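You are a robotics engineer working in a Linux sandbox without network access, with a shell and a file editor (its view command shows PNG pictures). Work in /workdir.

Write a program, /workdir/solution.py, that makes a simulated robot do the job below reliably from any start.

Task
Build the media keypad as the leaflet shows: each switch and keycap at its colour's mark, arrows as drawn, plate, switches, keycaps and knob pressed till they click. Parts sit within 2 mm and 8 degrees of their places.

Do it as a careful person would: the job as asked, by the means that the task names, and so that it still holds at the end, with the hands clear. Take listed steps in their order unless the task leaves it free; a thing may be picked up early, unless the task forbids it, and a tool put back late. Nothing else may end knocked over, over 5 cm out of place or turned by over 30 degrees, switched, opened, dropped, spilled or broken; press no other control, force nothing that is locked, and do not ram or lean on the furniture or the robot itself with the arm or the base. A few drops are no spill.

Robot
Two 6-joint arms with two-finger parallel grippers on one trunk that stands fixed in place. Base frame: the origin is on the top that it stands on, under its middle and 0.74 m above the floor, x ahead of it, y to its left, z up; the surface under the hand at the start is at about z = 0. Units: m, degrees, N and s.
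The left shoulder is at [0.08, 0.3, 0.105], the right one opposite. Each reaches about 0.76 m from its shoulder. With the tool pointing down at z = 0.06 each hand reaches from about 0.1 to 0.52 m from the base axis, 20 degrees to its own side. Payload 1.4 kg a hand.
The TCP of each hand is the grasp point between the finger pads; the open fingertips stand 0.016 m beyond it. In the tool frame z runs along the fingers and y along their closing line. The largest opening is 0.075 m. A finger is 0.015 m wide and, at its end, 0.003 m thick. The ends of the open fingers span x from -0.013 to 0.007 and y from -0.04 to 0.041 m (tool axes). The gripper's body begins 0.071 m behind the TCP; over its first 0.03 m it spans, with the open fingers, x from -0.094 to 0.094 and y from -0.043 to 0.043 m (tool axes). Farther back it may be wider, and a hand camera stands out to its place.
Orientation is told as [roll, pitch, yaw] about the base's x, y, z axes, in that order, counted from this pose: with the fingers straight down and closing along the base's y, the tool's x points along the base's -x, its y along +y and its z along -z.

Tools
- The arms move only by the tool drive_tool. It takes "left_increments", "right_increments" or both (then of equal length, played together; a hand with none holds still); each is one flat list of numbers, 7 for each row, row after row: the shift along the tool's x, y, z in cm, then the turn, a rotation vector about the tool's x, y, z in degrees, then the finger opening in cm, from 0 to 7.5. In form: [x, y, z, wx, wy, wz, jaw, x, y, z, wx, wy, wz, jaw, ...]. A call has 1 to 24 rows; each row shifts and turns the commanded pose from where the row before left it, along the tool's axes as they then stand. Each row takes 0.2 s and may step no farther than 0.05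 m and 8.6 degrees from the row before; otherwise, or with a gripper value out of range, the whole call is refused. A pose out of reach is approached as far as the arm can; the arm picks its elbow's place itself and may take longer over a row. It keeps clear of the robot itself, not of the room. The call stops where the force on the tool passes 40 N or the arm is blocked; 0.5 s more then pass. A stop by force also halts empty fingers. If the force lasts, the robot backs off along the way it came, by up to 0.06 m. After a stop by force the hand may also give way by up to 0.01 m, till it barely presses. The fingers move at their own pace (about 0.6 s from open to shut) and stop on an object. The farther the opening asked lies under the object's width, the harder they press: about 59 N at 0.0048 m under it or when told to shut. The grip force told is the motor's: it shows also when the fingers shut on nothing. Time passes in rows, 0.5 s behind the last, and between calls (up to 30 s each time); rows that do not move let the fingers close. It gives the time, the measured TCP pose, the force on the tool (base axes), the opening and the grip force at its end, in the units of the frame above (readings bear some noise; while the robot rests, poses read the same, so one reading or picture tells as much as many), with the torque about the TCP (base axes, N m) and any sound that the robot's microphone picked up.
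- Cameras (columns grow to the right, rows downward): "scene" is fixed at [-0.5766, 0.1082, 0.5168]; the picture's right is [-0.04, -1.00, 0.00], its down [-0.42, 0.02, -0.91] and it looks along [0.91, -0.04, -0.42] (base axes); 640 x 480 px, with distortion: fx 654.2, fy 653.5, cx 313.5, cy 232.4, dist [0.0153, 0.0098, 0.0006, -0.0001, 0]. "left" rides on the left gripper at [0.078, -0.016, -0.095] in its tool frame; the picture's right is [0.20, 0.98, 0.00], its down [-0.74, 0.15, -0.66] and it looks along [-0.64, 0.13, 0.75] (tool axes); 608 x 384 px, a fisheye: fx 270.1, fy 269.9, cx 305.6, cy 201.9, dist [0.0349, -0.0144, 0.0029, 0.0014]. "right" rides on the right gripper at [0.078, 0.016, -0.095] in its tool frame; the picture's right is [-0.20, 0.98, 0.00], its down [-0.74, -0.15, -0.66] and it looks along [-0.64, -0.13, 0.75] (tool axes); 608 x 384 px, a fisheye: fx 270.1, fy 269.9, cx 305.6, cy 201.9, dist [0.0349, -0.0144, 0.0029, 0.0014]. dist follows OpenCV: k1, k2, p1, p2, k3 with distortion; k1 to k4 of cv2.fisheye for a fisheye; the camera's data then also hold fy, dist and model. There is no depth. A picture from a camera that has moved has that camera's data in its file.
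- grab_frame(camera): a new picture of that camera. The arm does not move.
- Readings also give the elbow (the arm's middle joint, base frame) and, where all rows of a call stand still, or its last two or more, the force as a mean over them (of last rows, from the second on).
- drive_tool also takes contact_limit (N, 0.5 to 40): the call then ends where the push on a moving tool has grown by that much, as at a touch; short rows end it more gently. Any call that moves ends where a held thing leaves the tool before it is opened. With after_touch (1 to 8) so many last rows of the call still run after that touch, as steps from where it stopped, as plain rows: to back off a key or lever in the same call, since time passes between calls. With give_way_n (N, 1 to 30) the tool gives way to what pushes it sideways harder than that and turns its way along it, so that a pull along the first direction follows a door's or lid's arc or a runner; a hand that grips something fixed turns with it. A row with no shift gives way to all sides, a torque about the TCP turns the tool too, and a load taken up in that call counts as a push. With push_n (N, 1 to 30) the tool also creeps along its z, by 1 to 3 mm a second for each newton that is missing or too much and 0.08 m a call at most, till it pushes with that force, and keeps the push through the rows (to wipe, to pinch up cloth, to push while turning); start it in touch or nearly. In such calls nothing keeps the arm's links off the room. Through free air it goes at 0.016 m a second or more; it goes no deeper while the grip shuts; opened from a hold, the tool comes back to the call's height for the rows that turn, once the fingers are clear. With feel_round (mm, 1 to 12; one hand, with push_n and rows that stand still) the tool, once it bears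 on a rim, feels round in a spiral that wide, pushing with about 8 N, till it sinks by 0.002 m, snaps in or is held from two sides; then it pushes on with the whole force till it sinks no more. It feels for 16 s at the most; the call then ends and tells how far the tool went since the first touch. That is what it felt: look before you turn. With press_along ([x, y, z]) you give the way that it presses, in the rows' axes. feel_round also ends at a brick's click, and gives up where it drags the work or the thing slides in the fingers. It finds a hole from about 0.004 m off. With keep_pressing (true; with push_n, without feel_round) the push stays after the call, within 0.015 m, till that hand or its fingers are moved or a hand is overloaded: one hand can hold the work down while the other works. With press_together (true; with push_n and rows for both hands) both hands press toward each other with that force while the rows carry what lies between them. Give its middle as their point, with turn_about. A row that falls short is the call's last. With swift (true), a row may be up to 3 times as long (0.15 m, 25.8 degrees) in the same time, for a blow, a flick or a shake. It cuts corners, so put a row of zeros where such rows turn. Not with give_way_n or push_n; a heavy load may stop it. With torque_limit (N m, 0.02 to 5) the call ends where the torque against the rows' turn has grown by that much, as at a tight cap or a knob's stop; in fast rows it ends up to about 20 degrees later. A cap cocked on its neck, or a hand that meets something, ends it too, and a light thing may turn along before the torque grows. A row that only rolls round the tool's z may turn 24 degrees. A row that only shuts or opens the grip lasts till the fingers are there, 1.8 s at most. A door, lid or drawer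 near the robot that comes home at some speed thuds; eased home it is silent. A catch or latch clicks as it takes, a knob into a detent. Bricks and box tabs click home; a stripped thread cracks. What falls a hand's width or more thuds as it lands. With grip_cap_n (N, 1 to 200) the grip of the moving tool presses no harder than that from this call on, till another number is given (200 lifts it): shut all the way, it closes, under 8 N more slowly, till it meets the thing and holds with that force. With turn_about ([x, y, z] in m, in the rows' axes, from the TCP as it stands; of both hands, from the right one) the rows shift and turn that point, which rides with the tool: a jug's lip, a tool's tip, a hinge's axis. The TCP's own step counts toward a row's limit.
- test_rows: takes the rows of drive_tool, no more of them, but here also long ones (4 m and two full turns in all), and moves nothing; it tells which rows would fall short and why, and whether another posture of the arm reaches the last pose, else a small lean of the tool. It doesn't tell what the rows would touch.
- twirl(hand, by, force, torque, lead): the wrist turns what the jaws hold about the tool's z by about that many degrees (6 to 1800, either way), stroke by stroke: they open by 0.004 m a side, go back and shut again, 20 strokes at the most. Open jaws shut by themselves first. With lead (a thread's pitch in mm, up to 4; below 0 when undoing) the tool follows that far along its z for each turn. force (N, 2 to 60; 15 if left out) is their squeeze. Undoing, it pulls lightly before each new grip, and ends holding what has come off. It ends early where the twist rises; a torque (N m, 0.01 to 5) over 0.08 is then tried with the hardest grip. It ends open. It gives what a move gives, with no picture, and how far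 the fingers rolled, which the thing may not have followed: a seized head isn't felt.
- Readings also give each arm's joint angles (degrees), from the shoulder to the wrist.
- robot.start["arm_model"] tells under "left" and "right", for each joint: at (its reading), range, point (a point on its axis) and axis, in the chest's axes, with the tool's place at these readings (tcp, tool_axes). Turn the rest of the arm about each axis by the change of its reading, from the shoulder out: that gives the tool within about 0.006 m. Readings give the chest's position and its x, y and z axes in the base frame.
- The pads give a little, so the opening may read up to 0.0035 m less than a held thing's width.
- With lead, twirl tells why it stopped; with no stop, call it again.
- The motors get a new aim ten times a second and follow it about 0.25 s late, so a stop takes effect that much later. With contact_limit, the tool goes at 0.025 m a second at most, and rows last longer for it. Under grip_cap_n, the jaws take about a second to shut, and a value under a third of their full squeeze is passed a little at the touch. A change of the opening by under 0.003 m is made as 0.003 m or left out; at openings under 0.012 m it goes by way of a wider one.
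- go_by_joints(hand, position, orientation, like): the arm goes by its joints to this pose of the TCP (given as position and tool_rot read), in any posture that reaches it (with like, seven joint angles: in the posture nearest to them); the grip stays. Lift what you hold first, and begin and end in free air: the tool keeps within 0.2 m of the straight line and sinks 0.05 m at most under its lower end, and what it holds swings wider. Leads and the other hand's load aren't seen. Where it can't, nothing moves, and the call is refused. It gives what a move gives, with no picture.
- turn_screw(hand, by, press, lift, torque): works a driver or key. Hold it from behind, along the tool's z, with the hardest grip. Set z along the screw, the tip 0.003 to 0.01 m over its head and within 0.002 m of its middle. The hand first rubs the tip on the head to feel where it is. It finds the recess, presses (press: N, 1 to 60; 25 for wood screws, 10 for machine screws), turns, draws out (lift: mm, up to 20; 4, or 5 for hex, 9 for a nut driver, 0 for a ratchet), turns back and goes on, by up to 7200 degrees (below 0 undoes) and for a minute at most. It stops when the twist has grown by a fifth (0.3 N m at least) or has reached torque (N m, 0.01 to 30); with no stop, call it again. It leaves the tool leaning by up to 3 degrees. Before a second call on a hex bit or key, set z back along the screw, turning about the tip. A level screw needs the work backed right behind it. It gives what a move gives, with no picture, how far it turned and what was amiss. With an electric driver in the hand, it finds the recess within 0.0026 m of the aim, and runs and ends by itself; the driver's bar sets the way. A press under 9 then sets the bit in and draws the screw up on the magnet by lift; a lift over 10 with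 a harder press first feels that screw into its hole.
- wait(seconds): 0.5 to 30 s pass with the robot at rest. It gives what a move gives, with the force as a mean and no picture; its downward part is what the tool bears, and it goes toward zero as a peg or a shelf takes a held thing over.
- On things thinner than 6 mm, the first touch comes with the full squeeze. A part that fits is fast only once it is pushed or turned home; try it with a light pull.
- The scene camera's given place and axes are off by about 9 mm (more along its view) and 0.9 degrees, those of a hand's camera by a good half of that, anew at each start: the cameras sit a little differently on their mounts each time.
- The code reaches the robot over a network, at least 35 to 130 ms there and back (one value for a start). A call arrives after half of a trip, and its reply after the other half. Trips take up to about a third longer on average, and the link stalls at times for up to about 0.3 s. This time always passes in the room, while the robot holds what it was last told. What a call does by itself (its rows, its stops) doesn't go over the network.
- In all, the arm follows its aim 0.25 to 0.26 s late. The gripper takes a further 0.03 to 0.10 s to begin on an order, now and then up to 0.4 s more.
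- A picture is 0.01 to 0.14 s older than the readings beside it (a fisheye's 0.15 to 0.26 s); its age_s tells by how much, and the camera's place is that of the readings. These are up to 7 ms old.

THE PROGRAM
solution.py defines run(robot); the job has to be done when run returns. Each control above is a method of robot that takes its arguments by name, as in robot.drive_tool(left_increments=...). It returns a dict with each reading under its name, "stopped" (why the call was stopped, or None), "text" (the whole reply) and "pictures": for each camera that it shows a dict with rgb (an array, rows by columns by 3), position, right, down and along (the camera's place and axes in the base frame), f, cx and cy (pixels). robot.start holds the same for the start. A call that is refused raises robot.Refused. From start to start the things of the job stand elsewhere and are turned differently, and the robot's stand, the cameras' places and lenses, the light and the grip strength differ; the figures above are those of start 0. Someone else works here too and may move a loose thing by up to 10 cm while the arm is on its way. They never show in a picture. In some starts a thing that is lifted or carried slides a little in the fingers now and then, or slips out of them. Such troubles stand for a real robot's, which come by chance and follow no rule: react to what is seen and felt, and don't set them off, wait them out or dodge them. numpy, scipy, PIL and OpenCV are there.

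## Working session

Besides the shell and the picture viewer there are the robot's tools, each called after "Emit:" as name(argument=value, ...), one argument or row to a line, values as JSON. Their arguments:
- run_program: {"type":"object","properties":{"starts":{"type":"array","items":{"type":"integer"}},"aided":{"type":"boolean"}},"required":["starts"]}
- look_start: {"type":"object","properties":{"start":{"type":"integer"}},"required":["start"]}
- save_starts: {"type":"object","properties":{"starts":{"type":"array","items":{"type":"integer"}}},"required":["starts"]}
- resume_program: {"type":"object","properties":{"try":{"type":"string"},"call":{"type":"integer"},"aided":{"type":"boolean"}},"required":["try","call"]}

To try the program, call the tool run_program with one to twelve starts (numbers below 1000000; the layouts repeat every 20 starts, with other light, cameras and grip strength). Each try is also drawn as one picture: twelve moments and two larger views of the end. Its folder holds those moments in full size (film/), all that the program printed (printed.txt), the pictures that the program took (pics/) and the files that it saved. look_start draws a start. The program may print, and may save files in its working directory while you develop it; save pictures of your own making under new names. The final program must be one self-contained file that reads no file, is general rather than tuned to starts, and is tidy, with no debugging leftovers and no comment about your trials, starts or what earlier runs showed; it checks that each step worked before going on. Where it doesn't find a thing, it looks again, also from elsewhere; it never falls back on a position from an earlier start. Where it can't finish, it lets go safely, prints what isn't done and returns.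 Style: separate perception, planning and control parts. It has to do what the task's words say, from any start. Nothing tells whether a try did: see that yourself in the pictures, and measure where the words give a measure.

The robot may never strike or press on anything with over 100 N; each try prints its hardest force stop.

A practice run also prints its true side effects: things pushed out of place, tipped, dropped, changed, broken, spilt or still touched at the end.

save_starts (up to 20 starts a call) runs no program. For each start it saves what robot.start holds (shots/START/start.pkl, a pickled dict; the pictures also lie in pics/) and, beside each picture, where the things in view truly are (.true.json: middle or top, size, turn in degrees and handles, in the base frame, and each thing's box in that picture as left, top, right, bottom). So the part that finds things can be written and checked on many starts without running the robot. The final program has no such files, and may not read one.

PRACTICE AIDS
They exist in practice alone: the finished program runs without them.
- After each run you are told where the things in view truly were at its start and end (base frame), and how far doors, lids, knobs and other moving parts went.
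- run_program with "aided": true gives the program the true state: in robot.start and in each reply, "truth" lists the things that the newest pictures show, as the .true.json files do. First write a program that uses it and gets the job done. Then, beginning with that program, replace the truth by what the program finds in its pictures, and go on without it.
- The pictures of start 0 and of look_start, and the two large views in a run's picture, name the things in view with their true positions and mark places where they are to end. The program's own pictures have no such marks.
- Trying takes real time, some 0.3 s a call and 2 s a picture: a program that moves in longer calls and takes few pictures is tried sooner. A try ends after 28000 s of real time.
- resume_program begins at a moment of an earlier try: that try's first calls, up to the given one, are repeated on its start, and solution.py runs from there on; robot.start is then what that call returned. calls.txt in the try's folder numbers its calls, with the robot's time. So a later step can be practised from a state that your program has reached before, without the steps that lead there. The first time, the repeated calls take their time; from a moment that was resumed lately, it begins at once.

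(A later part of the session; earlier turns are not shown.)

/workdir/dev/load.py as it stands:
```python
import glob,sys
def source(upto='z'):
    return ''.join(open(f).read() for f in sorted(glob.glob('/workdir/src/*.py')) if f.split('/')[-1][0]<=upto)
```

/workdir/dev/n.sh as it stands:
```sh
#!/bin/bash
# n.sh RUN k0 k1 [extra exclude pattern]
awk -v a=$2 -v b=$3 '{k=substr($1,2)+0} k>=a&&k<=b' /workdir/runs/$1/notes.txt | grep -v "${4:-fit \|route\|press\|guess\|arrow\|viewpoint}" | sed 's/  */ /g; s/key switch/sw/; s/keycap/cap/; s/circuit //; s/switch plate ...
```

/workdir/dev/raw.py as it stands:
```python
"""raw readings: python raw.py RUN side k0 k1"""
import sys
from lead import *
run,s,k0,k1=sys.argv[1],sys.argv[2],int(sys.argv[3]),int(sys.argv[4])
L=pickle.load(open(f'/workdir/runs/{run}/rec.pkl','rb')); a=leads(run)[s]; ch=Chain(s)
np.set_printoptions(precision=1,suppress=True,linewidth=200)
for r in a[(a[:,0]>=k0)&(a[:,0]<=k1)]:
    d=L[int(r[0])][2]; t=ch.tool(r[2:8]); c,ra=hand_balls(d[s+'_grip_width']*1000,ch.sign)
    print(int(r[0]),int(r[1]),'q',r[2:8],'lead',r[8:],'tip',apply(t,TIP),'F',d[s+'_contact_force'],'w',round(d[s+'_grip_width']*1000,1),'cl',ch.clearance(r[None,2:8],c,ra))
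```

```bash
cd /workdir; cat src/i_job.py
```

```text
# ======================================================================================
# The job
# ======================================================================================

SURVEY = np.array([(0, 0, 95, 84, 90, -75), (20, 20, 75, 76, 90, 0), (40, 0, 95, 84, 90, 100),
                   (70, 0, 95, 84, 90, -40), Chain.PARKED], float)
BESIDE = [list(itertools.product((-60, 0, 60), (side * 50, side * 75))) for side in (-1, 1)]
SEARCH = np.vstack([np.zeros((2, 2)), ring(1, 0, sides=4)[:, :2], ring(1.8, 0, sides=6)[:, :2]])


class Hitch(Exception):
    """A step did not work, so the job looks again and tries another way."""


class Impasse(Exception):
    """A part cannot be mounted."""


class Job:
    def __init__(self, robot):
        belief = Belief()
        self.arms = [Arm(robot, belief, side) for side in ("left", "right")]
        self.parts = [Part(belief, design) for design in designs()]
        self.keypad = self.parts[0]
        self.sight = Sight(belief, self.arms, self.parts, robot.start["pictures"]["scene"])
        self.planner = Planner(self.arms, self.sight)
        self.active = self.arms[0]
        self.flaws = []

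    # ---- moving

    def check(self, arm, arrived):
        """Makes sure that a move was made and that what was held still is."""
        held = self.sight.held_by(arm)
        if not arrived:
            arm.set_jaws(arm.jaws)
        if held and arm.opening < 2:
            self.sight.lose(held)
            arm.line(raised(arm.pose, HOVER))
            self.look(arm, [held])
            raise Hitch(f"the {held.name} slipped out of the fingers")
        if not arrived:
            raise Hitch(f"the {arm.side} arm was stopped on its way")

    def line(self, arm, goal):
        self.check(arm, arm.line(goal))

    def go(self, arm, joints, jaws=None):
        crowding = self.planner.crowding(arm)
        if crowding > 4:
            arm.line(raised(arm.pose, min(crowding + 12, HOVER)))
        if arm.adrift:
            arm.align_aim(arm.joints)
        if jaws is not None and abs(jaws - arm.jaws) > 2:
            arm.set_jaws(jaws)
        self.check(arm, arm.run(self.planner.route(arm, joints)))

    def park(self, arm):
        if np.abs(arm.joints - Chain.PARKED).max() > 5:
            self.go(arm, Chain.PARKED)

    def travel(self, arm, joints, jaws=None):
        """Takes one arm to a posture, with the other out of its way, and readies it for fine moves."""
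        if np.isnan(joints).any():
            raise Hitch("the place is out of reach")
        self.park(self.arms[1 - self.arms.index(arm)])
        self.active = arm
        self.go(arm, joints, jaws)
        arm.align_aim(arm.joints)

    # ---- looking

    def look(self, arm, wanted=()):
        view = arm.picture()
        self.sight.survey(arm, view, wanted)
        return view

    def look_round(self, wander=False):
        """Surveys the table with each empty hand."""
        for arm in self.arms:
            for joints in [] if self.sight.held_by(arm) else SURVEY:
                with contextlib.suppress(Hitch):
                    self.travel(arm, self.planner.outlook(arm, joints, wander), 75)
                    self.sight.overlook(arm, arm.picture())
            self.sight.leaflet.locate()

    def find(self, part):
        """Follows up sightings till a part is recognised; where they run out, the hands look round again."""
        visited, rounds = [], 0
        while part.frame is None:
            point = self.planner.lead(part, visited)
            if point is None or len(visited) > 8:
                if rounds == 4:
                    raise Impasse(f"the {part.name} is not to be found")
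                visited, rounds = [], rounds + 1
                part.lenience = 0.15 * rounds
                self.look_round(wander=True)
                continue
            visited.append(point)
            arm, tool = self.planner.viewpoint(point, part.large, self.active) or (None, None)
            if arm:
                self.planner.shun(arm, tool)
                with contextlib.suppress(Hitch):
                    self.travel(arm, arm.joints_for(tool))
                    self.look(arm)

    def expect(self, arm, part):
        """Looks at a part that the hand has come to, and makes sure that it is still where it was."""
        before = part.pose
        view = self.look(arm, [part])
        if part.frame is not None and not part.large:
            self.sight.confirm(arm, view, part)
        if part.frame is None or max(gap(before, part.pose)) > 15:
            raise Hitch(f"the {part.name} does not lie as it did")

    # ---- taking and setting down

    def pick(self, leg, part):
        arm = leg.arm

        def over(height):
            return raised(part.pose @ leg.grasp, height)

        def approach(height):
            self.line(arm, over(height))
            before = part.pose
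            if self.sight.follow(arm, arm.picture(), part) is False and height > 2:
                part.forget()
            if part.frame is None or gap(before, part.pose)[1] > 15:
                raise Hitch(f"the {part.name} does not lie as it did")

        self.travel(arm, arm.joints_for(over(HOVER)), leg.width + 14)
        self.expect(arm, part)
        approach(20 if part.large else apply(part.pose, part.points)[:, 2].max() - apply(over(0), TIP)[2] + 6)
        approach(1.5)
        self.check(arm, arm.trim(over(0), TIP, np.array([np.inf, 0.12, np.inf, 0.2, 0.3, 0.6])))
        if gap(over(0), arm.pose)[0] > 3:
            raise Hitch(f"the hand does not get down to the {part.name}")
        arm.set_jaws(0)
        note('GRIP', part.name, arm.opening, twist_between(over(0), arm.pose)[:3])
        if not -4.5 < arm.opening - leg.width < 1.5:
            arm.set_jaws(leg.width + 14)
            arm.line(raised(arm.pose, HOVER))
            part.forget()
            raise Hitch(f"the fingers did not close on the {part.name} as they should")
        part.grip(arm, leg.grasp)
        self.line(arm, raised(arm.pose, HOVER))
        self.look(arm)
        note_held(leg, part)

    def let_go(self, arm, part, width):
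        arm.relax()
        arm.set_jaws(width + 8)
        part.pass_to(None, spread((0.7, 0.7, 1.5), 1.5))
        arm.line(raised(arm.pose, HOVER))

    def set_down(self, leg, part):
        """Sets the held part on the table, to take it anew from another side or with the other hand."""
        arm = leg.arm

        def over(height):
            return shift(z=height) @ leg.place @ inverse(part.frame)

        self.travel(arm, arm.joints_for(over(HOVER)))
        self.look(arm)
        if not self.planner.room().is_clear(leg.place[None], part, 4)[0]:
            raise Hitch("something lies where the part was to be set down")
        if not leg.has_slid(part):
            self.line(arm, over(5))
            self.check(arm, arm.sink(over(-4), part.frame[:3, 3]))
            self.let_go(arm, part, leg.width)
            part.loosen((2, 2, 1), (2, 2, 5))
            self.look(arm, [part])

    # ---- mounting

    def sight_in(self, arm, part):
        """Measures the held part and the keypad from close by."""
        view = arm.picture()
        self.sight.follow(arm, view, part)
        if self.sight.follow(arm, view, self.keypad) is False and not part.large:
            raise Hitch("the keypad does not lie as it did")

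    def insert(self, leg, part):
        """Lowers the held part into its seat, searching round the aim where it is caught on the rim."""
        arm, design, keypad = leg.arm, part.design, self.keypad

        def over(height, offset=(0, 0)):
            if leg.has_slid(part):
                raise Hitch(f"the {part.name} has turned in the fingers")
            return keypad.pose @ leg.seat @ shift(*offset, height) @ inverse(part.frame)

        def sitting():
            return inverse(keypad.pose @ leg.seat) @ part.pose

        def has_sunk(highest):
            depth = max(design.sunk, highest - 1.3 - design.rim / 3)
            return sitting()[2, 3] < depth and np.hypot(*sitting()[:2, 3]) < 3 and tilt(sitting()) < 8

        def approach(height, offset=(0, 0)):
            for _ in range(3):
                self.line(arm, over(height, offset))
                self.sight_in(arm, part)
                if max(gap(shift(*offset, height), sitting())) < 2.2 + height / 15:
                    break

        for offsets in BESIDE if part.large else [[(0, 0)]]:
            tool = self.planner.best_view(arm, [over(HOVER, offset) for offset in offsets], keypad)
            self.travel(arm, arm.joints_for(tool))
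            self.expect(arm, keypad)
        approach(design.rim + 16)
        clicks, highest = arm.clicks, 0
        for count, offset in enumerate(SEARCH * (1.3 if part.large else 0.7)):
            approach(design.rim + 4, offset)
            tolerances = np.array([np.inf, np.inf, np.inf, 0.06, 0.08, 0.15 if part.large else 0.5])
            self.check(arm, arm.trim(over(design.rim, offset), part.frame[:3, 3], tolerances))
            if np.hypot(*sitting()[:2, 3] - offset) > 2.5:
                raise Hitch(f"the {arm.side} hand does not follow its aim")
            self.check(arm, arm.sink(over(-2), part.frame[:3, 3]))
            entered = sitting()[2, 3] < (design.rim + design.sunk) / 2 + 0.3
            note_try(self, leg, part, offset, entered)
            if entered or design.rim < 3 or count % 4 == 3:
                self.press(arm, part.frame[:3, 3], design.force)
                part.loosen((0.3, 0.05, 0.5), (0.2, 1, 0.2))
            keypad.loosen((0.3, 0.3, 0), (0, 0, 0.15))
            highest = max(highest, sitting()[2, 3])
            if arm.clicks == clicks and has_sunk(highest):
                self.sight_in(arm, part)
            if arm.clicks > clicks or has_sunk(highest):
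                self.let_go(arm, part, leg.width)
                return self.inspect(arm, part, arm.clicks > clicks)
        if design.reversible and part.tumbled:
            part.reverse()
        raise Hitch(f"the {part.name} does not go in")

    def press(self, arm, point, limit):
        """Pushes down with a point of the tool, harder and harder till something clicks."""
        clicks = arm.clicks
        for force in np.arange(6, max(limit, 6) + 1, 3.7):
            pushed = arm.push(point, -force * Z)
            note('  press', force, arm.force, arm.clicks - clicks)
            if not pushed or arm.clicks > clicks or np.linalg.norm(arm.force) > 34:
                break
        arm.relax()
        if arm.clicks == clicks:
            self.check(arm, True)

    def tamp(self, part):
        """Presses a part home with the shut fingertips, where it stands in its seat but has not clicked."""

        def over(height, axes):
            return shift(*apply(part.pose, part.design.crown) + height * Z) @ pose(rotation=axes[:3, :3]) @ shift(*-TIP)

        poses = [over(30, turn(Z, yaw) @ pose(rotation=POINTING_DOWN) @ turn(Y, pitch))
                 for yaw in range(0, 360, 30) for pitch in (-30, -15, 0, 15)]
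        arm, tool = self.planner.handiest(poses, self.active)
        self.planner.shun(arm, tool)
        self.travel(arm, arm.joints_for(tool), 0)
        self.look(arm, [part])
        if part.frame is None or not self.sight.is_seated(part, 2.5):
            raise Hitch(f"the {part.name} does not stand in its seat")
        self.line(arm, over(5, tool))
        self.sight.follow(arm, arm.picture(), self.keypad)
        clicks = arm.clicks
        part.tampings += 1
        self.check(arm, arm.trim(over(2, tool), TIP, np.array([np.inf, np.inf, np.inf, 0.15, 0.15, np.inf])))
        self.check(arm, arm.sink(over(-3, tool), TIP))
        self.press(arm, TIP, part.design.force + 4)
        arm.line(raised(arm.pose, HOVER))
        part.loosen(0.7, 1.5)
        self.inspect(arm, part, arm.clicks > clicks)

    def inspect(self, arm, part, clicked):
        """Looks how a part sits in its seat, and counts it as mounted once it has clicked.

        So is one that sits truly and yields no more to the fingertips, as its click may have gone unheard.
        """
        self.keypad.loosen((0.5, 0.5, 0), (0, 0, 0.3))
        view = arm.picture()
        seen = self.sight.follow(arm, view, part)
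        self.sight.follow(arm, view, self.keypad)
        note_seated(part, (seen, clicked), twist_between(np.eye(4), self.sight.sitting(part)[1]))
        if clicked or (seen and part.tampings >= 2 and self.sight.is_seated(part, 1.2)):
            if part.has_arrow and gap(np.eye(4), self.sight.sitting(part)[1])[1] > 45:
                self.flaws.append(f"the arrow of the {part.name} points the wrong way")
            self.sight.mount(part)
        elif seen is False:
            part.forget()

    def advance(self, part):
        """Takes the next step toward mounting a part."""
        self.find(self.keypad)
        self.find(part)
        if self.sight.is_seated(part, 3 if part.large else 2.2) and part.tampings < 2:
            return self.tamp(part) if part.design.force else self.sight.mount(part)
        leg = self.planner.leg(part, self.keypad) or (part.holder and self.planner.riddance(part))
        if not leg:
            self.planner.forgive()
            if not part.holder:
                part.forget()
            raise Hitch(f"there is no way to bring the {part.name} to its place")
        tool = (leg.place if part.holder else part.pose) @ leg.grasp
        try:
            (self.pick if not part.holder else self.set_down if leg.seat is None else self.insert)(leg, part)
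        except Hitch:
            self.planner.shun(leg.arm, tool)
            if leg.arm.adrift and not part.holder and part.frame is not None:
                part.forget()
            raise

    def mount(self, part):
        self.planner.forgive()
        for _ in range(30):
            try:
                self.advance(part)
            except Hitch as hitch:
                print(f"Trying again: {hitch}.")
                note('HITCH', hitch)
            if part in self.sight.mounted:
                return
        raise Impasse(f"the {part.name} could not be mounted")

    def build(self):
        for arm in self.arms:
            self.sight.overlook(arm, arm.view)
            arm.align_aim(arm.joints + (0, -2, -2, 4, 0, 0))
            arm.align_aim(arm.joints + (0, -2, 0, 2, 0, 0))
        self.sight.leaflet.locate()
        self.look_round()
        for part in self.parts[1:]:
            self.mount(part)

    def withdraw(self):
        """Sets down what a hand still holds and takes both hands clear."""
        self.planner.forgive()
        for arm, _ in itertools.product(self.arms, range(6)):
            with contextlib.suppress(Hitch):
                held = self.sight.held_by(arm)
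                leg = held and self.planner.riddance(held)
                if leg:
                    self.planner.shun(arm, leg.place @ leg.grasp)
                    self.set_down(leg, held)
                if not self.sight.held_by(arm):
                    self.park(arm)

    def report(self):
        undone = self.flaws + [f"the {part.name} is not mounted" for part in self.parts[1:] if part not in self.sight.mounted]
        print(f"Not finished: {'; '.join(undone)}." if undone else "The keypad is built.")


def run(robot):
    job = JOB[0] = Job(robot)
    try:
        job.build()
    except Impasse as impasse:
        job.flaws.append(str(impasse))
    finally:
        job.withdraw()
        job.report()
```

```bash
cd /workdir; dev/n.sh 023_start89 560 620 "fit \|press\|guess\|arrow" | head -90; cd dev; python raw.py 023_start89 right 565 615
```

```text
[570 679] GRIP blue cap 17.0 [ 0.58 -0.05 0.29]
[573 682] HELD blue cap 17.0 [ 0. 0. -0. -0.1 1.3 0. ]
[573 682] leg blue cap right cost 2.95 0.0 tilt 1.28 to [329.04 42.29 30.25] SEAT
[573 682] route right [ 57.25 41.18 55.55 81.26 88.3 -62.58] costs [2.1]
[574 684] TEXT None right hand out of reach, approached as far as the arm can: row 5 (row 5: the arm would meet the robot's body; short by 0.009 m and 2.0 degrees)
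[575 685] HITCH the right arm was stopped on its way
[575 685] leg blue cap right cost 9.95 0.0 tilt 1.28 to [329.04 42.29 30.25] SEAT
[576 685] REFUSED go_by_joints it found no way there; nothing moved
[576 685] route right [ 57.25 41.18 55.55 81.26 88.3 -62.58] costs [2.72]
[577 686] TEXT None right hand out of reach, approached as far as the arm can: row 1 (row 1: the arm would meet the robot's body; short by 0.012 m and 2.0 degrees)
[578 686] HITCH the right arm was stopped on its way
[578 686] leg blue cap right cost 19.9 0.0 tilt 1.28 to [300. -70. 0.] STOPOVER
[579 686] REFUSED go_by_joints it found no way there; nothing moved
[579 686] route right [ 51.05 16.05 100.68 61.52 88.25 -66.41] costs [2.]
[580 688] TEXT None right hand out of reach, approached as far as the arm can: row 1 (row 1: the arm would meet the robot's body; short by 0.003 m and 2.0 degrees)
[581 689] HITCH the right arm was stopped on its way
[581 689] leg blue cap right cost 19.9 0.0 tilt 1.28 to [300. -70. 0.] STOPOVER
[582 689] REFUSED go_by_joints it found no way there; nothing moved
[582 689] route right [ 51.4 11.75 106.12 61.04 88.1 -96.11] costs [2.]
[583 690] TEXT None right hand out of reach, approached as far as the arm can: row 1 (row 1: the arm would meet the robot's body; short by 0.005 m and 1.0 degrees)
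[584 691] HITCH the right arm was stopped on its way
[584 691] leg blue cap right cost 19.9 0.0 tilt 1.28 to [250. -30. 0.] STOPOVER
[585 691] REFUSED go_by_joints it found no way there; nothing moved
[585 691] route right [ 62.72 12.88 104.43 61.12 88. -84.76] costs [2.07]
[586 692] TEXT None right hand out of reach, approached as far as the arm can: row 2 (row 2: the arm would meet the robot's body; short by 0.006 m and 4.0 degrees)
[587 693] HITCH the right arm was stopped on its way
[587 693] leg blue cap right cost 19.9 0.0 tilt 1.28 to [240. 60. 0.] STOPOVER
[588 693] REFUSED go_by_joints it found no way there; nothing moved
[588 693] route right [ 69.84 29.78 80.52 67.74 87.98 -77.61] costs [2.]
[589 695] TEXT None right hand out of reach, approached as far as the arm can: row 1 (row 1: the arm would meet the robot's body; short by 0.01 m and 3.0 degrees)
[590 696] HITCH the right arm was stopped on its way
[590 696] leg blue cap right cost 19.9 0.0 tilt 1.28 to [240. 60. 0.] STOPOVER
[591 696] REFUSED go_by_joints it found no way there; nothing moved
[591 696] route right [58.94 33.57 74.94 69.55 90.48 61.69] costs [3.1]
[592 697] TEXT None right hand out of reach, approached as far as the arm can: row 1 (row 1: the arm would meet the robot's body; short by 0.008 m and 6.0 degrees)
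[593 698] HITCH the right arm was stopped on its way
[593 698] leg blue cap right cost 19.91 0.0 tilt 1.28 to [270. 20. 0.] STOPOVER
[594 698] REFUSED go_by_joints it found no way there; nothing moved
[594 698] route right [54.72 32.73 76.41 68.43 90.01 27.42] costs [2.24]
[595 699] TEXT None right hand out of reach, approached as far as the arm can: row 1 (row 1: the arm would meet the robot's body; short by 0.005 m and 4.0 degrees)
[596 700] HITCH the right arm was stopped on its way
[596 700] leg blue cap right cost 19.91 0.0 tilt 1.28 to [250. -30. 0.] STOPOVER
[597 700] REFUSED go_by_joints it found no way there; nothing moved
[597 700] route right [52.74 21. 93.95 62.69 90. 25.43] costs [2.]
[598 702] TEXT None right hand out of reach, approached as far as the arm can: row 1 (row 1: the arm would meet the robot's body; short by 0.007 m and 5.0 degrees)
[599 703] HITCH the right arm was stopped on its way
[599 703] leg blue cap right cost 19.91 0.0 tilt 1.28 to [250. -30. 0.] STOPOVER
[600 703] REFUSED go_by_joints it found no way there; nothing moved
[600 703] route right [56.05 21.62 92.99 62.81 89.38 -1.29] costs [2.]
[601 704] TEXT None right hand out of reach, approached as far as the arm can: row 1 (row 1: the arm would meet the robot's body; short by 0.005 m and 4.0 degrees)
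[602 705] HITCH the right arm was stopped on its way
[602 705] leg blue cap right cost 19.91 0.0 tilt 1.28 to [200. 90. 0.] STOPOVER
[603 705] REFUSED go_by_joints it found no way there; nothing moved
[603 705] route right [ 76.4 28.85 81.71 67.86 87.91 -101.1 ] costs [2.]
[604 706] TEXT None right hand out of reach, approached as far as the arm can: row 1 (row 1: the arm would meet the robot's body; short by 0.009 m and 3.0 degrees)
[605 707] HITCH the right arm was stopped on its way
[605 707] leg blue cap right cost 19.91 0.0 tilt 1.28 to [190. 40. 0.] STOPOVER
[606 709] route right [ 74.44 26.06 85.99 65.26 88.38 -42.94] costs [2.53]
[617 723] leg blue cap left cost 1.41 0.0 tilt 0.0 to [329.2 42.36 30.25] SEAT
[617 723] route right [ 0. -20. 115. 82. 90. 0.] costs [2.01]
[619 729] route left [ 60.07 15.59 101.71 65.15 89.13 3.09] costs [2.]
565 2 q [128.3 -13.9 139.5  51.8  89.6 -89.2] lead [ 0.5  0.2  0.4 -0.1  0.5  0.3] tip [ -30.5 -114.1   11.8] F [-0.2, 0.8, -0.1] w 31.9 cl [46.6]
566 1 q [128.3 -13.8 139.4  51.8  89.6 -89.2] lead [ 0.6  0.1  0.4 -0.1  0.5  0.3] tip [ -30.3 -113.9   11.6] F [-0.2, 0.1, 1.3] w 31.9 cl [46.3]
568 3 q [128.2 -13.4 139.5  51.8  89.6 -89.2] lead [ 0.3 -0.2  0.1 -0.1  0.3  0.2] tip [ -29.8 -114.8   10.1] F [-0.3, 0.6, -0.2] w 31.9 cl [46.5]
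569 3 q [128.4 -13.8 139.5  51.8  89.7 -89.1] lead [ 0.2  0.1  0.1 -0.1  0.2  0.1] tip [ -30.3 -114.4   11.3] F [-0.1, 0.9, 1.1] w 31.9 cl [46.7]
570 1 q [128.3 -13.8 139.5  51.8  89.7 -89.1] lead [ 0.3  0.1  0.1 -0.1  0.2  0.1] tip [ -30.  -114.2   11.3] F [-0.3, 1.0, 0.5] w 17.0 cl [50.2]
571 5 q [128.  -16.9 132.3  62.3  89.8 -89.3] lead [ 0.1 -0.4 -0.5  0.3  0.1 -0.1] tip [ -28.  -114.8   50.7] F [0.2, -0.1, -1.9] w 17.0 cl [56.1]
572 1 q [128.1 -16.9 132.3  62.2  89.8 -89.3] lead [ 0.1 -0.4 -0.5  0.3  0.1 -0.1] tip [ -28.3 -114.7   50.8] F [0.7, -0.4, -1.6] w 17.0 cl [56.2]
574 -2 q [109.5 -11.  129.7  69.3 105.2 -99.5] lead [ 0.  0. -0.  0.  0.  0.] tip [ 83.1 -92.7  62.7] F [0.4, -1.8, -1.8] w 17.0 cl [46.7]
575 1 q [109.5 -11.  129.7  69.3 105.2 -99.5] lead [-0.  0. -0.  0.  0.  0.] tip [ 83.  -92.6  62.8] F [0.6, -1.3, -0.2] w 17.0 cl [46.6]
577 -2 q [109.1 -11.  129.7  69.3 105.2 -99.8] lead [-0.1 -0.  -0.   0.  -0.  -0.1] tip [ 84.4 -92.3  62.7] F [1.0, -1.2, -1.0] w 17.0 cl [46.9]
578 1 q [109.1 -11.  129.7  69.3 105.2 -99.8] lead [-0.1 -0.  -0.   0.  -0.  -0.1] tip [ 84.4 -92.3  62.7] F [0.1, -0.9, -1.6] w 17.0 cl [46.9]
580 -2 q [109.  -10.9 129.6  69.3 105.2 -99.8] lead [-0.1 -0.  -0.  -0.  -0.  -0.1] tip [ 84.4 -92.2  62.8] F [0.1, -1.6, -0.3] w 17.0 cl [46.8]
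581 1 q [109.1 -10.9 129.6  69.3 105.2 -99.8] lead [-0.1 -0.  -0.   0.  -0.1 -0.1] tip [ 84.4 -92.2  62.8] F [0.3, -1.0, -0.1] w 17.0 cl [46.8]
583 -2 q [109.1 -10.9 129.6  69.3 105.3 -99.8] lead [-0. -0.  0. -0.  0. -0.] tip [ 84.4 -92.1  62.9] F [0.4, -0.8, -0.3] w 17.0 cl [46.7]
584 1 q [109.1 -10.9 129.6  69.3 105.3 -99.8] lead [-0. -0.  0. -0.  0. -0.] tip [ 84.4 -92.1  62.9] F [0.1, -0.4, -0.6] w 17.0 cl [46.7]
586 -2 q [109.1 -10.9 129.6  69.3 105.3 -99.8] lead [-0.  0. -0.  0.  0. -0.] tip [ 84.4 -92.   63. ] F [0.2, -1.6, -1.0] w 17.0 cl [46.7]
587 1 q [109.1 -10.9 129.6  69.3 105.3 -99.8] lead [-0.  0. -0.  0.  0. -0.] tip [ 84.4 -92.   63. ] F [0.0, -0.5, 0.5] w 17.0 cl [46.7]
589 -2 q [109.  -10.9 129.5  69.3 105.2 -99.8] lead [ 0.  0. -0.  0.  0. -0.] tip [ 84.5 -91.9  63. ] F [0.0, -0.5, -0.6] w 17.0 cl [46.6]
590 1 q [109.  -10.9 129.5  69.3 105.2 -99.8] lead [ 0.  0.  0. -0.  0. -0.] tip [ 84.5 -91.9  63.1] F [0.1, -1.0, -0.9] w 17.0 cl [46.7]
592 -2 q [109.  -10.9 129.5  69.3 105.2 -99.8] lead [ 0.  0.  0.  0.  0. -0.] tip [ 84.5 -91.8  63.1] F [0.3, -0.6, -0.3] w 17.0 cl [46.6]
593 1 q [109.  -10.9 129.5  69.3 105.2 -99.8] lead [ 0.  0.  0.  0.  0. -0.] tip [ 84.5 -91.8  63.1] F [-0.4, -1.5, -0.8] w 17.0 cl [46.6]
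595 -2 q [109.  -10.9 129.5  69.3 105.2 -99.9] lead [ 0.1  0.  -0.   0.   0.1  0.1] tip [ 84.3 -91.7  63.1] F [0.5, -1.0, -0.1] w 17.0 cl [46.5]
596 1 q [109.  -10.9 129.5  69.3 105.2 -99.9] lead [ 0.1  0.  -0.   0.   0.1  0.1] tip [ 84.3 -91.7  63.1] F [-0.4, -2.0, -1.1] w 17.0 cl [46.5]
598 -2 q [109.  -10.9 129.5  69.3 105.2 -99.9] lead [ 0.  -0.   0.  -0.   0.   0.1] tip [ 84.3 -91.7  63.2] F [-1.3, -0.9, -0.7] w 17.0 cl [46.5]
599 1 q [109.  -10.9 129.5  69.3 105.2 -99.9] lead [ 0.  -0.   0.  -0.   0.   0.1] tip [ 84.3 -91.6  63.2] F [0.5, -0.5, -1.4] w 17.0 cl [46.5]
601 -2 q [109.  -10.9 129.5  69.3 105.2 -99.9] lead [ 0.  -0.   0.  -0.   0.   0.1] tip [ 84.3 -91.6  63.2] F [-0.4, -1.1, -0.8] w 17.0 cl [46.5]
602 1 q [109.  -10.9 129.5  69.3 105.2 -99.9] lead [ 0.  -0.   0.  -0.   0.   0.1] tip [ 84.3 -91.6  63.3] F [0.8, -1.8, -0.8] w 17.0 cl [46.5]
604 -2 q [108.5 -10.9 129.   69.3 105.3 -99.6] lead [-0. -0.  0. -0. -0. -0.] tip [ 85.8 -89.5  65.2] F [0.5, -0.5, -0.3] w 17.0 cl [46.2]
605 1 q [108.4 -10.9 129.   69.3 105.3 -99.7] lead [ 0.1  0.  -0.  -0.  -0.   0.1] tip [ 86.2 -89.6  65.3] F [-0.7, -1.0, -0.3] w 17.0 cl [46.5]
606 -1 q [108.6 -10.9 129.   69.3 105.3 -99.5] lead [ 0.1 -0.   0.1 -0.   0.2  0.4] tip [ 85.3 -89.5  65.3] F [-0.3, 0.3, 0.5] w 17.0 cl [46.]
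607 21 q [ 74.5  25.9  86.   65.4  88.4 -43.1] lead [ 0.1  0.5 -0.5  0.2 -0.3  0.5] tip [182.6  43.6  48.7] F [-0.6, -2.2, -1.4] w 17.0 cl [56.5]
608 -1 q [ 74.4  25.8  86.1  65.2  88.4 -43.4] lead [ 0.2 -0.1  0.3 -0.2  0.2  0.1] tip [183.1  44.1  48.9] F [0.8, 0.5, 0.1] w 17.0 cl [56.6]
609 1 q [ 74.4  25.8  86.1  65.2  88.4 -43.4] lead [ 0.2 -0.1  0.3 -0.2  0.3  0.1] tip [183.1  44.   48.8] F [-0.3, 1.1, 0.8] w 17.0 cl [56.6]
611 5 q [ 74.5  27.2  92.5  56.9  88.4 -42.9] lead [-0.   0.8  0.   0.  -0.3  0.2] tip [182.5  44.8  12.4] F [-0.6, -1.0, 1.1] w 17.0 cl [62.4]
612 5 q [ 74.5  27.9  92.5  57.   88.3 -42.9] lead [-0.   1.3  0.1 -0.  -0.2  0.2] tip [182.2  43.6   8.4] F [0.2, -0.7, 4.1] w 17.0 cl [62.1]
613 1 q [ 74.4  27.8  92.4  57.1  88.4 -42.9] lead [ 0.   0.1  0.1 -0.1 -0.   0. ] tip [182.6  43.6   9.2] F [0.2, -0.8, 0.5] w 17.0 cl [62.]
614 1 q [ 74.5  27.8  92.4  57.1  88.4 -42.9] lead [-0.   0.1  0.1 -0.1 -0.1 -0. ] tip [182.3  43.6   9.1] F [0.9, -0.4, 0.2] w 26.0 cl [62.]
615 5 q [ 74.3  26.3  85.7  65.7  88.4 -43.1] lead [-0.  -1.1 -0.   0.1 -0.1 -0.1] tip [183.4  43.2  47.7] F [-0.2, -0.4, -1.8] w 26.0 cl [55.3]
```

```bash
cd /workdir; dev/n.sh 023_start96 620 632 "fit \|press\|guess\|arrow" | head -30; cd dev; python raw.py 023_start96 right 618 632;  python raw.py 023_start96 right 655 670; grep -h "robot's body" ../runs/*/notes.txt | wc -l; grep -c "robot's body" ../runs/*/notes.txt | grep -v ":0"; cat lead.py
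```

```text
[621 760] GRIP blue cap 16.8 [-0.46 -0.02 -0.93]
[624 762] HELD blue cap 16.8 [ 1.2 0.1 -1.1 0.4 0.5 -0.1]
[624 762] leg blue cap right cost 22.49 0.0 tilt 29.51 to [ 210. -100. 0.] STOPOVER
[624 762] route right [ 84.8 -11.73 140.08 46.91 118.28 -97.07] costs [5.31]
[625 765] TEXT None right hand out of reach, approached as far as the arm can: row 7 (row 7: the arm would meet the robot's body; short by 0.009 m and 1.0 degrees)
[626 766] HITCH the right arm was stopped on its way
[626 766] leg blue cap right cost 22.61 0.0 tilt 29.51 to [250. -70. 0.] STOPOVER
[627 768] route right [ 75.9 -4.43 134.19 40.83 117.51 -107.07] costs [2.51]
[628 768] TEXT None right hand out of reach, approached as far as the arm can: row 1 (row 1: the arm would meet the robot's body; short by 0.019 m and 5.0 degrees)
[629 769] HITCH the right arm was stopped on its way
[629 769] leg blue cap right cost 22.9 0.0 tilt 29.51 to [ 210. -100. 0.] STOPOVER
[630 771] route right [ 22.47 -2.24 133.13 52.39 60.01 80.3 ] costs [4.09]
[631 772] TEXT None right hand out of reach, approached as far as the arm can: row 1 (row 1: the arm would meet the robot's body; short by 0.012 m and 3.0 degrees)
[632 772] HITCH the right arm was stopped on its way
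[632 772] leg blue cap right cost 23.36 0.0 tilt 29.51 to [330. 140. 0.] STOPOVER
618 1 q [133.6  29.  100.5  72.1 106.8 -35. ] lead [-0.4  0.3  0.1 -0.2 -0.2 -0.3] tip [-57.9 -64.3  16.5] F [0.5, -0.9, 0.2] w 31.3 cl [13.3]
620 3 q [133.6  29.  100.6  71.5 106.8 -35.2] lead [-0.2  0.2 -0.   0.2 -0.1  0. ] tip [-59.2 -62.8  15.1] F [1.2, 0.3, -0.1] w 31.3 cl [13.4]
621 1 q [133.6  29.  100.6  71.5 106.7 -35.2] lead [-0.2  0.2 -0.   0.2  0.   0. ] tip [-59.3 -62.9  15.1] F [0.4, -0.4, -0.3] w 16.8 cl [18.8]
622 5 q [133.4  25.5  96.4  79.1 106.7 -35.3] lead [-0.1 -0.5 -0.6  0.7  0.1 -0.1] tip [-57.2 -63.2  53.3] F [0.8, 0.3, -1.6] w 16.8 cl [25.7]
623 1 q [133.4  25.5  96.4  79.1 106.7 -35.3] lead [-0.1 -0.5 -0.6  0.7  0.1 -0.1] tip [-57.2 -63.2  53.3] F [0.3, -0.1, -0.8] w 16.8 cl [25.7]
625 -2 q [125.1  -5.9  99.8  82.4 102.5 -62.4] lead [-0.   0.  -0.1  0.1 -0.1 -0. ] tip [-11.4 -61.8 167.3] F [-1.6, 2.4, 1.9] w 16.8 cl [15.2]
626 1 q [125.1  -5.9  99.8  82.4 102.5 -62.4] lead [-0.   0.  -0.1  0.1 -0.  -0. ] tip [-11.4 -61.7 167.2] F [-1.0, 0.3, 0.9] w 16.8 cl [15.1]
627 -1 q [125.   -5.9  99.8  82.4 102.3 -62.3] lead [-0.1  0.1 -0.1  0.2 -0.1  0.1] tip [-11.5 -61.9 166.9] F [-0.5, 0.1, 0.0] w 16.8 cl [15.1]
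628 -2 q [125.   -5.9  99.8  82.4 102.3 -62.3] lead [-0. -0. -0.  0. -0. -0.] tip [-11.4 -61.9 166.9] F [-0.2, 0.7, -0.3] w 16.8 cl [15.1]
629 1 q [125.   -5.9  99.8  82.4 102.3 -62.3] lead [-0. -0.  0.  0. -0. -0.] tip [-11.4 -61.8 166.9] F [-0.4, -0.7, -1.0] w 16.8 cl [15.]
630 -1 q [125.   -5.9  99.8  82.4 102.3 -62.3] lead [-0.1  0.1 -0.1  0.2 -0.1  0.1] tip [-11.4 -61.8 167. ] F [-0.2, -0.8, -0.6] w 16.8 cl [15.1]
631 -2 q [125.   -5.9  99.8  82.4 102.3 -62.3] lead [-0.  0. -0.  0. -0. -0.] tip [-11.4 -61.8 167. ] F [0.2, -0.4, -0.3] w 16.8 cl [15.1]
632 1 q [125.   -5.9  99.8  82.4 102.3 -62.3] lead [-0.   0.  -0.   0.  -0.  -0.1] tip [-11.4 -61.8 167. ] F [-0.3, 0.0, -0.3] w 16.8 cl [15.]
655 -2 q [124.3  -7.8 103.7  82.  101.  -64.1] lead [-0.   0.  -0.1  0.  -0.  -0. ] tip [ -3.7 -73.4 155.7] F [-1.9, 1.2, 1.7] w 16.8 cl [24.2]
656 1 q [124.3  -7.8 103.8  82.  101.  -63.9] lead [-0.1  0.1 -0.1  0.  -0.  -0.2] tip [ -3.7 -73.8 155.6] F [-0.7, 0.2, 0.0] w 16.8 cl [24.4]
657 -1 q [124.5  -7.9 103.8  81.9 101.  -64.1] lead [-0.1 -0.3  0.2 -0.1  0.1 -0.3] tip [ -4.6 -73.6 155.9] F [-1.1, 0.4, 1.2] w 16.8 cl [24.3]
658 -2 q [124.4  -8.3 103.8  81.9 101.1 -64.1] lead [-0.  0. -0.  0. -0.  0.] tip [ -3.8 -73.6 157.3] F [-1.6, 0.9, 0.3] w 16.8 cl [25.4]
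659 1 q [124.4  -8.3 103.8  81.9 101.1 -64.1] lead [-0.  0. -0. -0. -0.  0.] tip [ -3.8 -73.7 157.3] F [-0.9, 0.5, 1.1] w 16.8 cl [25.4]
660 -1 q [124.4  -8.3 103.8  81.9 101.1 -64.3] lead [-0.1  0.2 -0.   0.1  0.1 -0.2] tip [ -4.1 -73.6 157.3] F [0.2, 0.6, 0.6] w 16.8 cl [25.3]
661 24 q [ 82.3   9.5  95.8  53.2 133.4 -85.9] lead [-0.4  0.5  0.2 -0.1 -0.7 -0.6] tip [266.6  52.4 194.8] F [-1.1, -1.1, 0.5] w 16.8 cl [71.4]
662 6 q [  73.2   21.7  103.3   44.   117.5 -110.1] lead [-0.4  0.5  0.2 -0.1 -0.6 -0.5] tip [294.6  56.6  50. ] F [-1.2, -2.1, -0.1] w 16.8 cl [91.]
663 -1 q [  73.2   22.   102.5   45.4  117.5 -109.8] lead [-0.   0.2 -0.2 -0.1 -0.2  0.2] tip [294.6  55.   50.9] F [-0.4, -1.9, -1.1] w 16.8 cl [89.6]
664 1 q [  73.2   22.   102.5   45.4  117.5 -109.8] lead [-0.   0.2 -0.2 -0.1 -0.2  0.2] tip [294.6  55.   50.9] F [-0.4, -1.9, 0.2] w 16.8 cl [89.6]
666 5 q [  73.1   25.7  106.8   36.9  117.4 -109.7] lead [-0.2  0.3  0.5 -0.2 -0.3 -0.5] tip [295.7  57.5  12.4] F [-0.6, -1.3, 1.4] w 16.8 cl [97.5]
667 5 q [  73.1   26.1  106.8   36.4  118.4 -110. ] lead [-0.3  1.5  0.4  0.2 -1.3 -0.2] tip [297.8  57.8  12.1] F [-1.3, -2.2, 4.9] w 16.8 cl [97.1]
668 1 q [  73.2   26.1  106.8   36.1  118.5 -110. ] lead [-0.1  0.   0.   0.3 -0.1  0. ] tip [298.   59.2  12.9] F [-0.7, -0.9, 0.9] w 16.8 cl [97.1]
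669 1 q [  73.2   26.1  106.8   36.2  118.6 -110. ] lead [-0.1 -0.   0.1  0.2 -0.2 -0. ] tip [298.1  58.9  12.9] F [-0.7, -0.5, -0.3] w 25.8 cl [96.9]
670 5 q [  73.    22.6  102.5   44.1  118.6 -110.1] lead [-0.  -0.8 -0.6  0.6 -0.2 -0.2] tip [299.4  57.9  50.9] F [-0.1, -1.7, -1.0] w 25.8 cl [87.9]
118
../runs/010_start10/notes.txt:7
../runs/011_start10/notes.txt:8
../runs/013_start12/notes.txt:11
../runs/016_start10/notes.txt:2
../runs/016_start7/notes.txt:1
../runs/018_start49/notes.txt:1
../runs/019_start43/notes.txt:3
../runs/019_start48/notes.txt:11
../runs/019_start56/notes.txt:31
../runs/020_start65/notes.txt:19
../runs/020_start71/notes.txt:1
../runs/023_start89/notes.txt:11
../runs/023_start96/notes.txt:12
"""aim - reading per joint over a run, from the recorded calls alone: python lead.py RUN [step]"""
import sys,pickle,numpy as np
from load import source
N={}; exec(source()+open('hooks.py').read().split('class Recorder')[0],N); globals().update(N)
def leads(run):
    L=pickle.load(open(f'/workdir/runs/{run}/rec.pkl','rb')); out={'left':[],'right':[]}
    cmd={s:read_pose(L[0][2],s) for s in out}
    for k,(name,kw,d) in enumerate(L[1:],1):
        if 'refused' in d: continue
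        for s in out:
            ch=Chain(s)
            if name=='go_by_joints' and kw['hand']==s: cmd[s]=tool_pose(np.array(kw['position'])*1000,kw['orientation']); n=-1
            elif name=='drive_tool' and s+'_increments' in kw:
                rows=np.reshape(kw[s+'_increments'],(-1,7)); n=len(rows)
                for r in rows: cmd[s]=cmd[s]@pose(r[:3]*10,spin(r[3:6]*DEG))
                if d['stopped'] or 'out of reach' in d['text']: cmd[s]=read_pose(d,s); n=-2
            else: continue
            q=read_joints(d,s,ch); out[s].append(np.r_[k,n,q,ch.joints(cmd[s])-q])
    return {s:np.array(v) for s,v in out.items()}
if __name__=='__main__':
    step=int(sys.argv[2]) if len(sys.argv)>2 else 20
    for s,a in leads(sys.argv[1]).items():
        print(s)
        for i in range(0,len(a),step): b=a[i:i+step]; print(int(b[0,0]),'sync' if (b[:,1]<0).any() else '    ',np.median(b[:,2:8],0).round(),np.median(b[:,8:],0))
```

```bash
cd /workdir/dev; ls; cat s8.py | head -80
```

```text
G.pkl
ag2.py
again.py
arr.py
b1.py
b2.py
b3.py
b4.py
b5.py
base0.py
base1.py
bias.py
build.py
c1.py
c2.py
c3.py
c4.py
cal.pkl
cal.py
cal2.py
cov.py
crop.py
dbg.py
e1.py
e10.py
e11.py
e2.py
e3.py
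e4.py
e5.py
e6.py
e7.py
e8.py
e9.py
e_flip.py
ed.py
f1.py
f2.py
f3.py
f4.py
f5.py
f6.py
f7.py
feed.py
ff.py
fing.pkl
fing_fit.pkl
fing_fit2.pkl
fit0.py
g1.py
geo.py
gm.py
gs.py
hooks.py
hue.py
k1.py
kin.py
lead.py
leaf.py
leaf0.py
leafv.py
load.py
m1.pkl
m1.py
m2.py
mech.py
mont.py
n.sh
obs.pkl
p1.py
parse.py
pk.py
plot.py
raw.py
replay.py
rt.py
s1.py
s2.py
s3.py
s4.py
s5.py
s6.py
s7.py
s8.py
sc.pkl
scp.pkl
smoke.py
st.py
sw.py
t1.py
t2.py
t3.py
t4.py
t5.py
t6.py
t7.py
t8.py
t_a.py
tr.py
tune.py
vw.py
x1.py
from s7 import *
S0=np.array([(0,37,5,10.5),(-14,40,-36,26),(-12,45,-71,24),(-74,45,-66,23),(-43,0,-120,33),(-44,0,-176,45),(84,-16,-114,16)],float); SYM=[0,1,2,3]
O0=np.array([46, 33,83,40,65, 56,21, 23,9,78,-.43, 35])
def clear(p):
    O=p[:12]; S=p[12:].reshape(-1,4); S=np.vstack([S,S[SYM]*(1,-1,1,1)])
    P=(np.einsum('nij,nkj->nki',B[:,:3,:3],S[None,:,:3]*mir[:,None])+B[:,None,:3,3])*mir[:,None]
    P=np.concatenate([P,wr[:,None]],1); r=np.r_[S[:,3],O[11]]
    A=P.copy(); A[...,1]=np.abs(A[...,1])
    return np.array([sg2(P,sh,el)-O[0],sg2(A,np.array([O[4],300-O[2],O[3]]),np.array([O[4],300+O[2],O[3]]))-O[1],
       sg2(P,-Z,O[6]*Z)-O[5],sg2(P,np.array([O[8],0,O[9]]),np.array([O[8]+O[10]*600,0,O[9]+600]))-O[7]])-r
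p0=np.r_[O0,S0.ravel()]
def res(p,w,s):
    c=clear(p).min((0,2)); c=np.where(kind,c,np.minimum(c,0))/s
    return np.r_[np.sign(c)*np.sqrt(np.log1p(c*c)),(p-p0)/np.r_[[20]*10,.2,15,[w]*S0.size]]
p=p0.copy()
for s in (8,3): p=least_squares(res,p,args=(8,s),max_nfev=25).x
cc=clear(p); c=cc.min((0,2)); print(p[:12].round(2).tolist()); print(p[12:].reshape(-1,4))
wh=cc.min(2).argmin(0)
for k in range(4): m=kind&(wh==k); print(k,m.sum(),m.any() and np.percentile(c[m],[2,10,25,50,75,90,98]),'free viol',np.sort(c[~kind&(wh==k)&(c<-3)])[:10],Counter(cc[k,m].argmin(1).tolist()).most_common(8))
for i in np.flatnonzero(kind&(c>12)): print(round(c[i]),wh[i],B[i,:3,3]*mir[i],Q[i])
```

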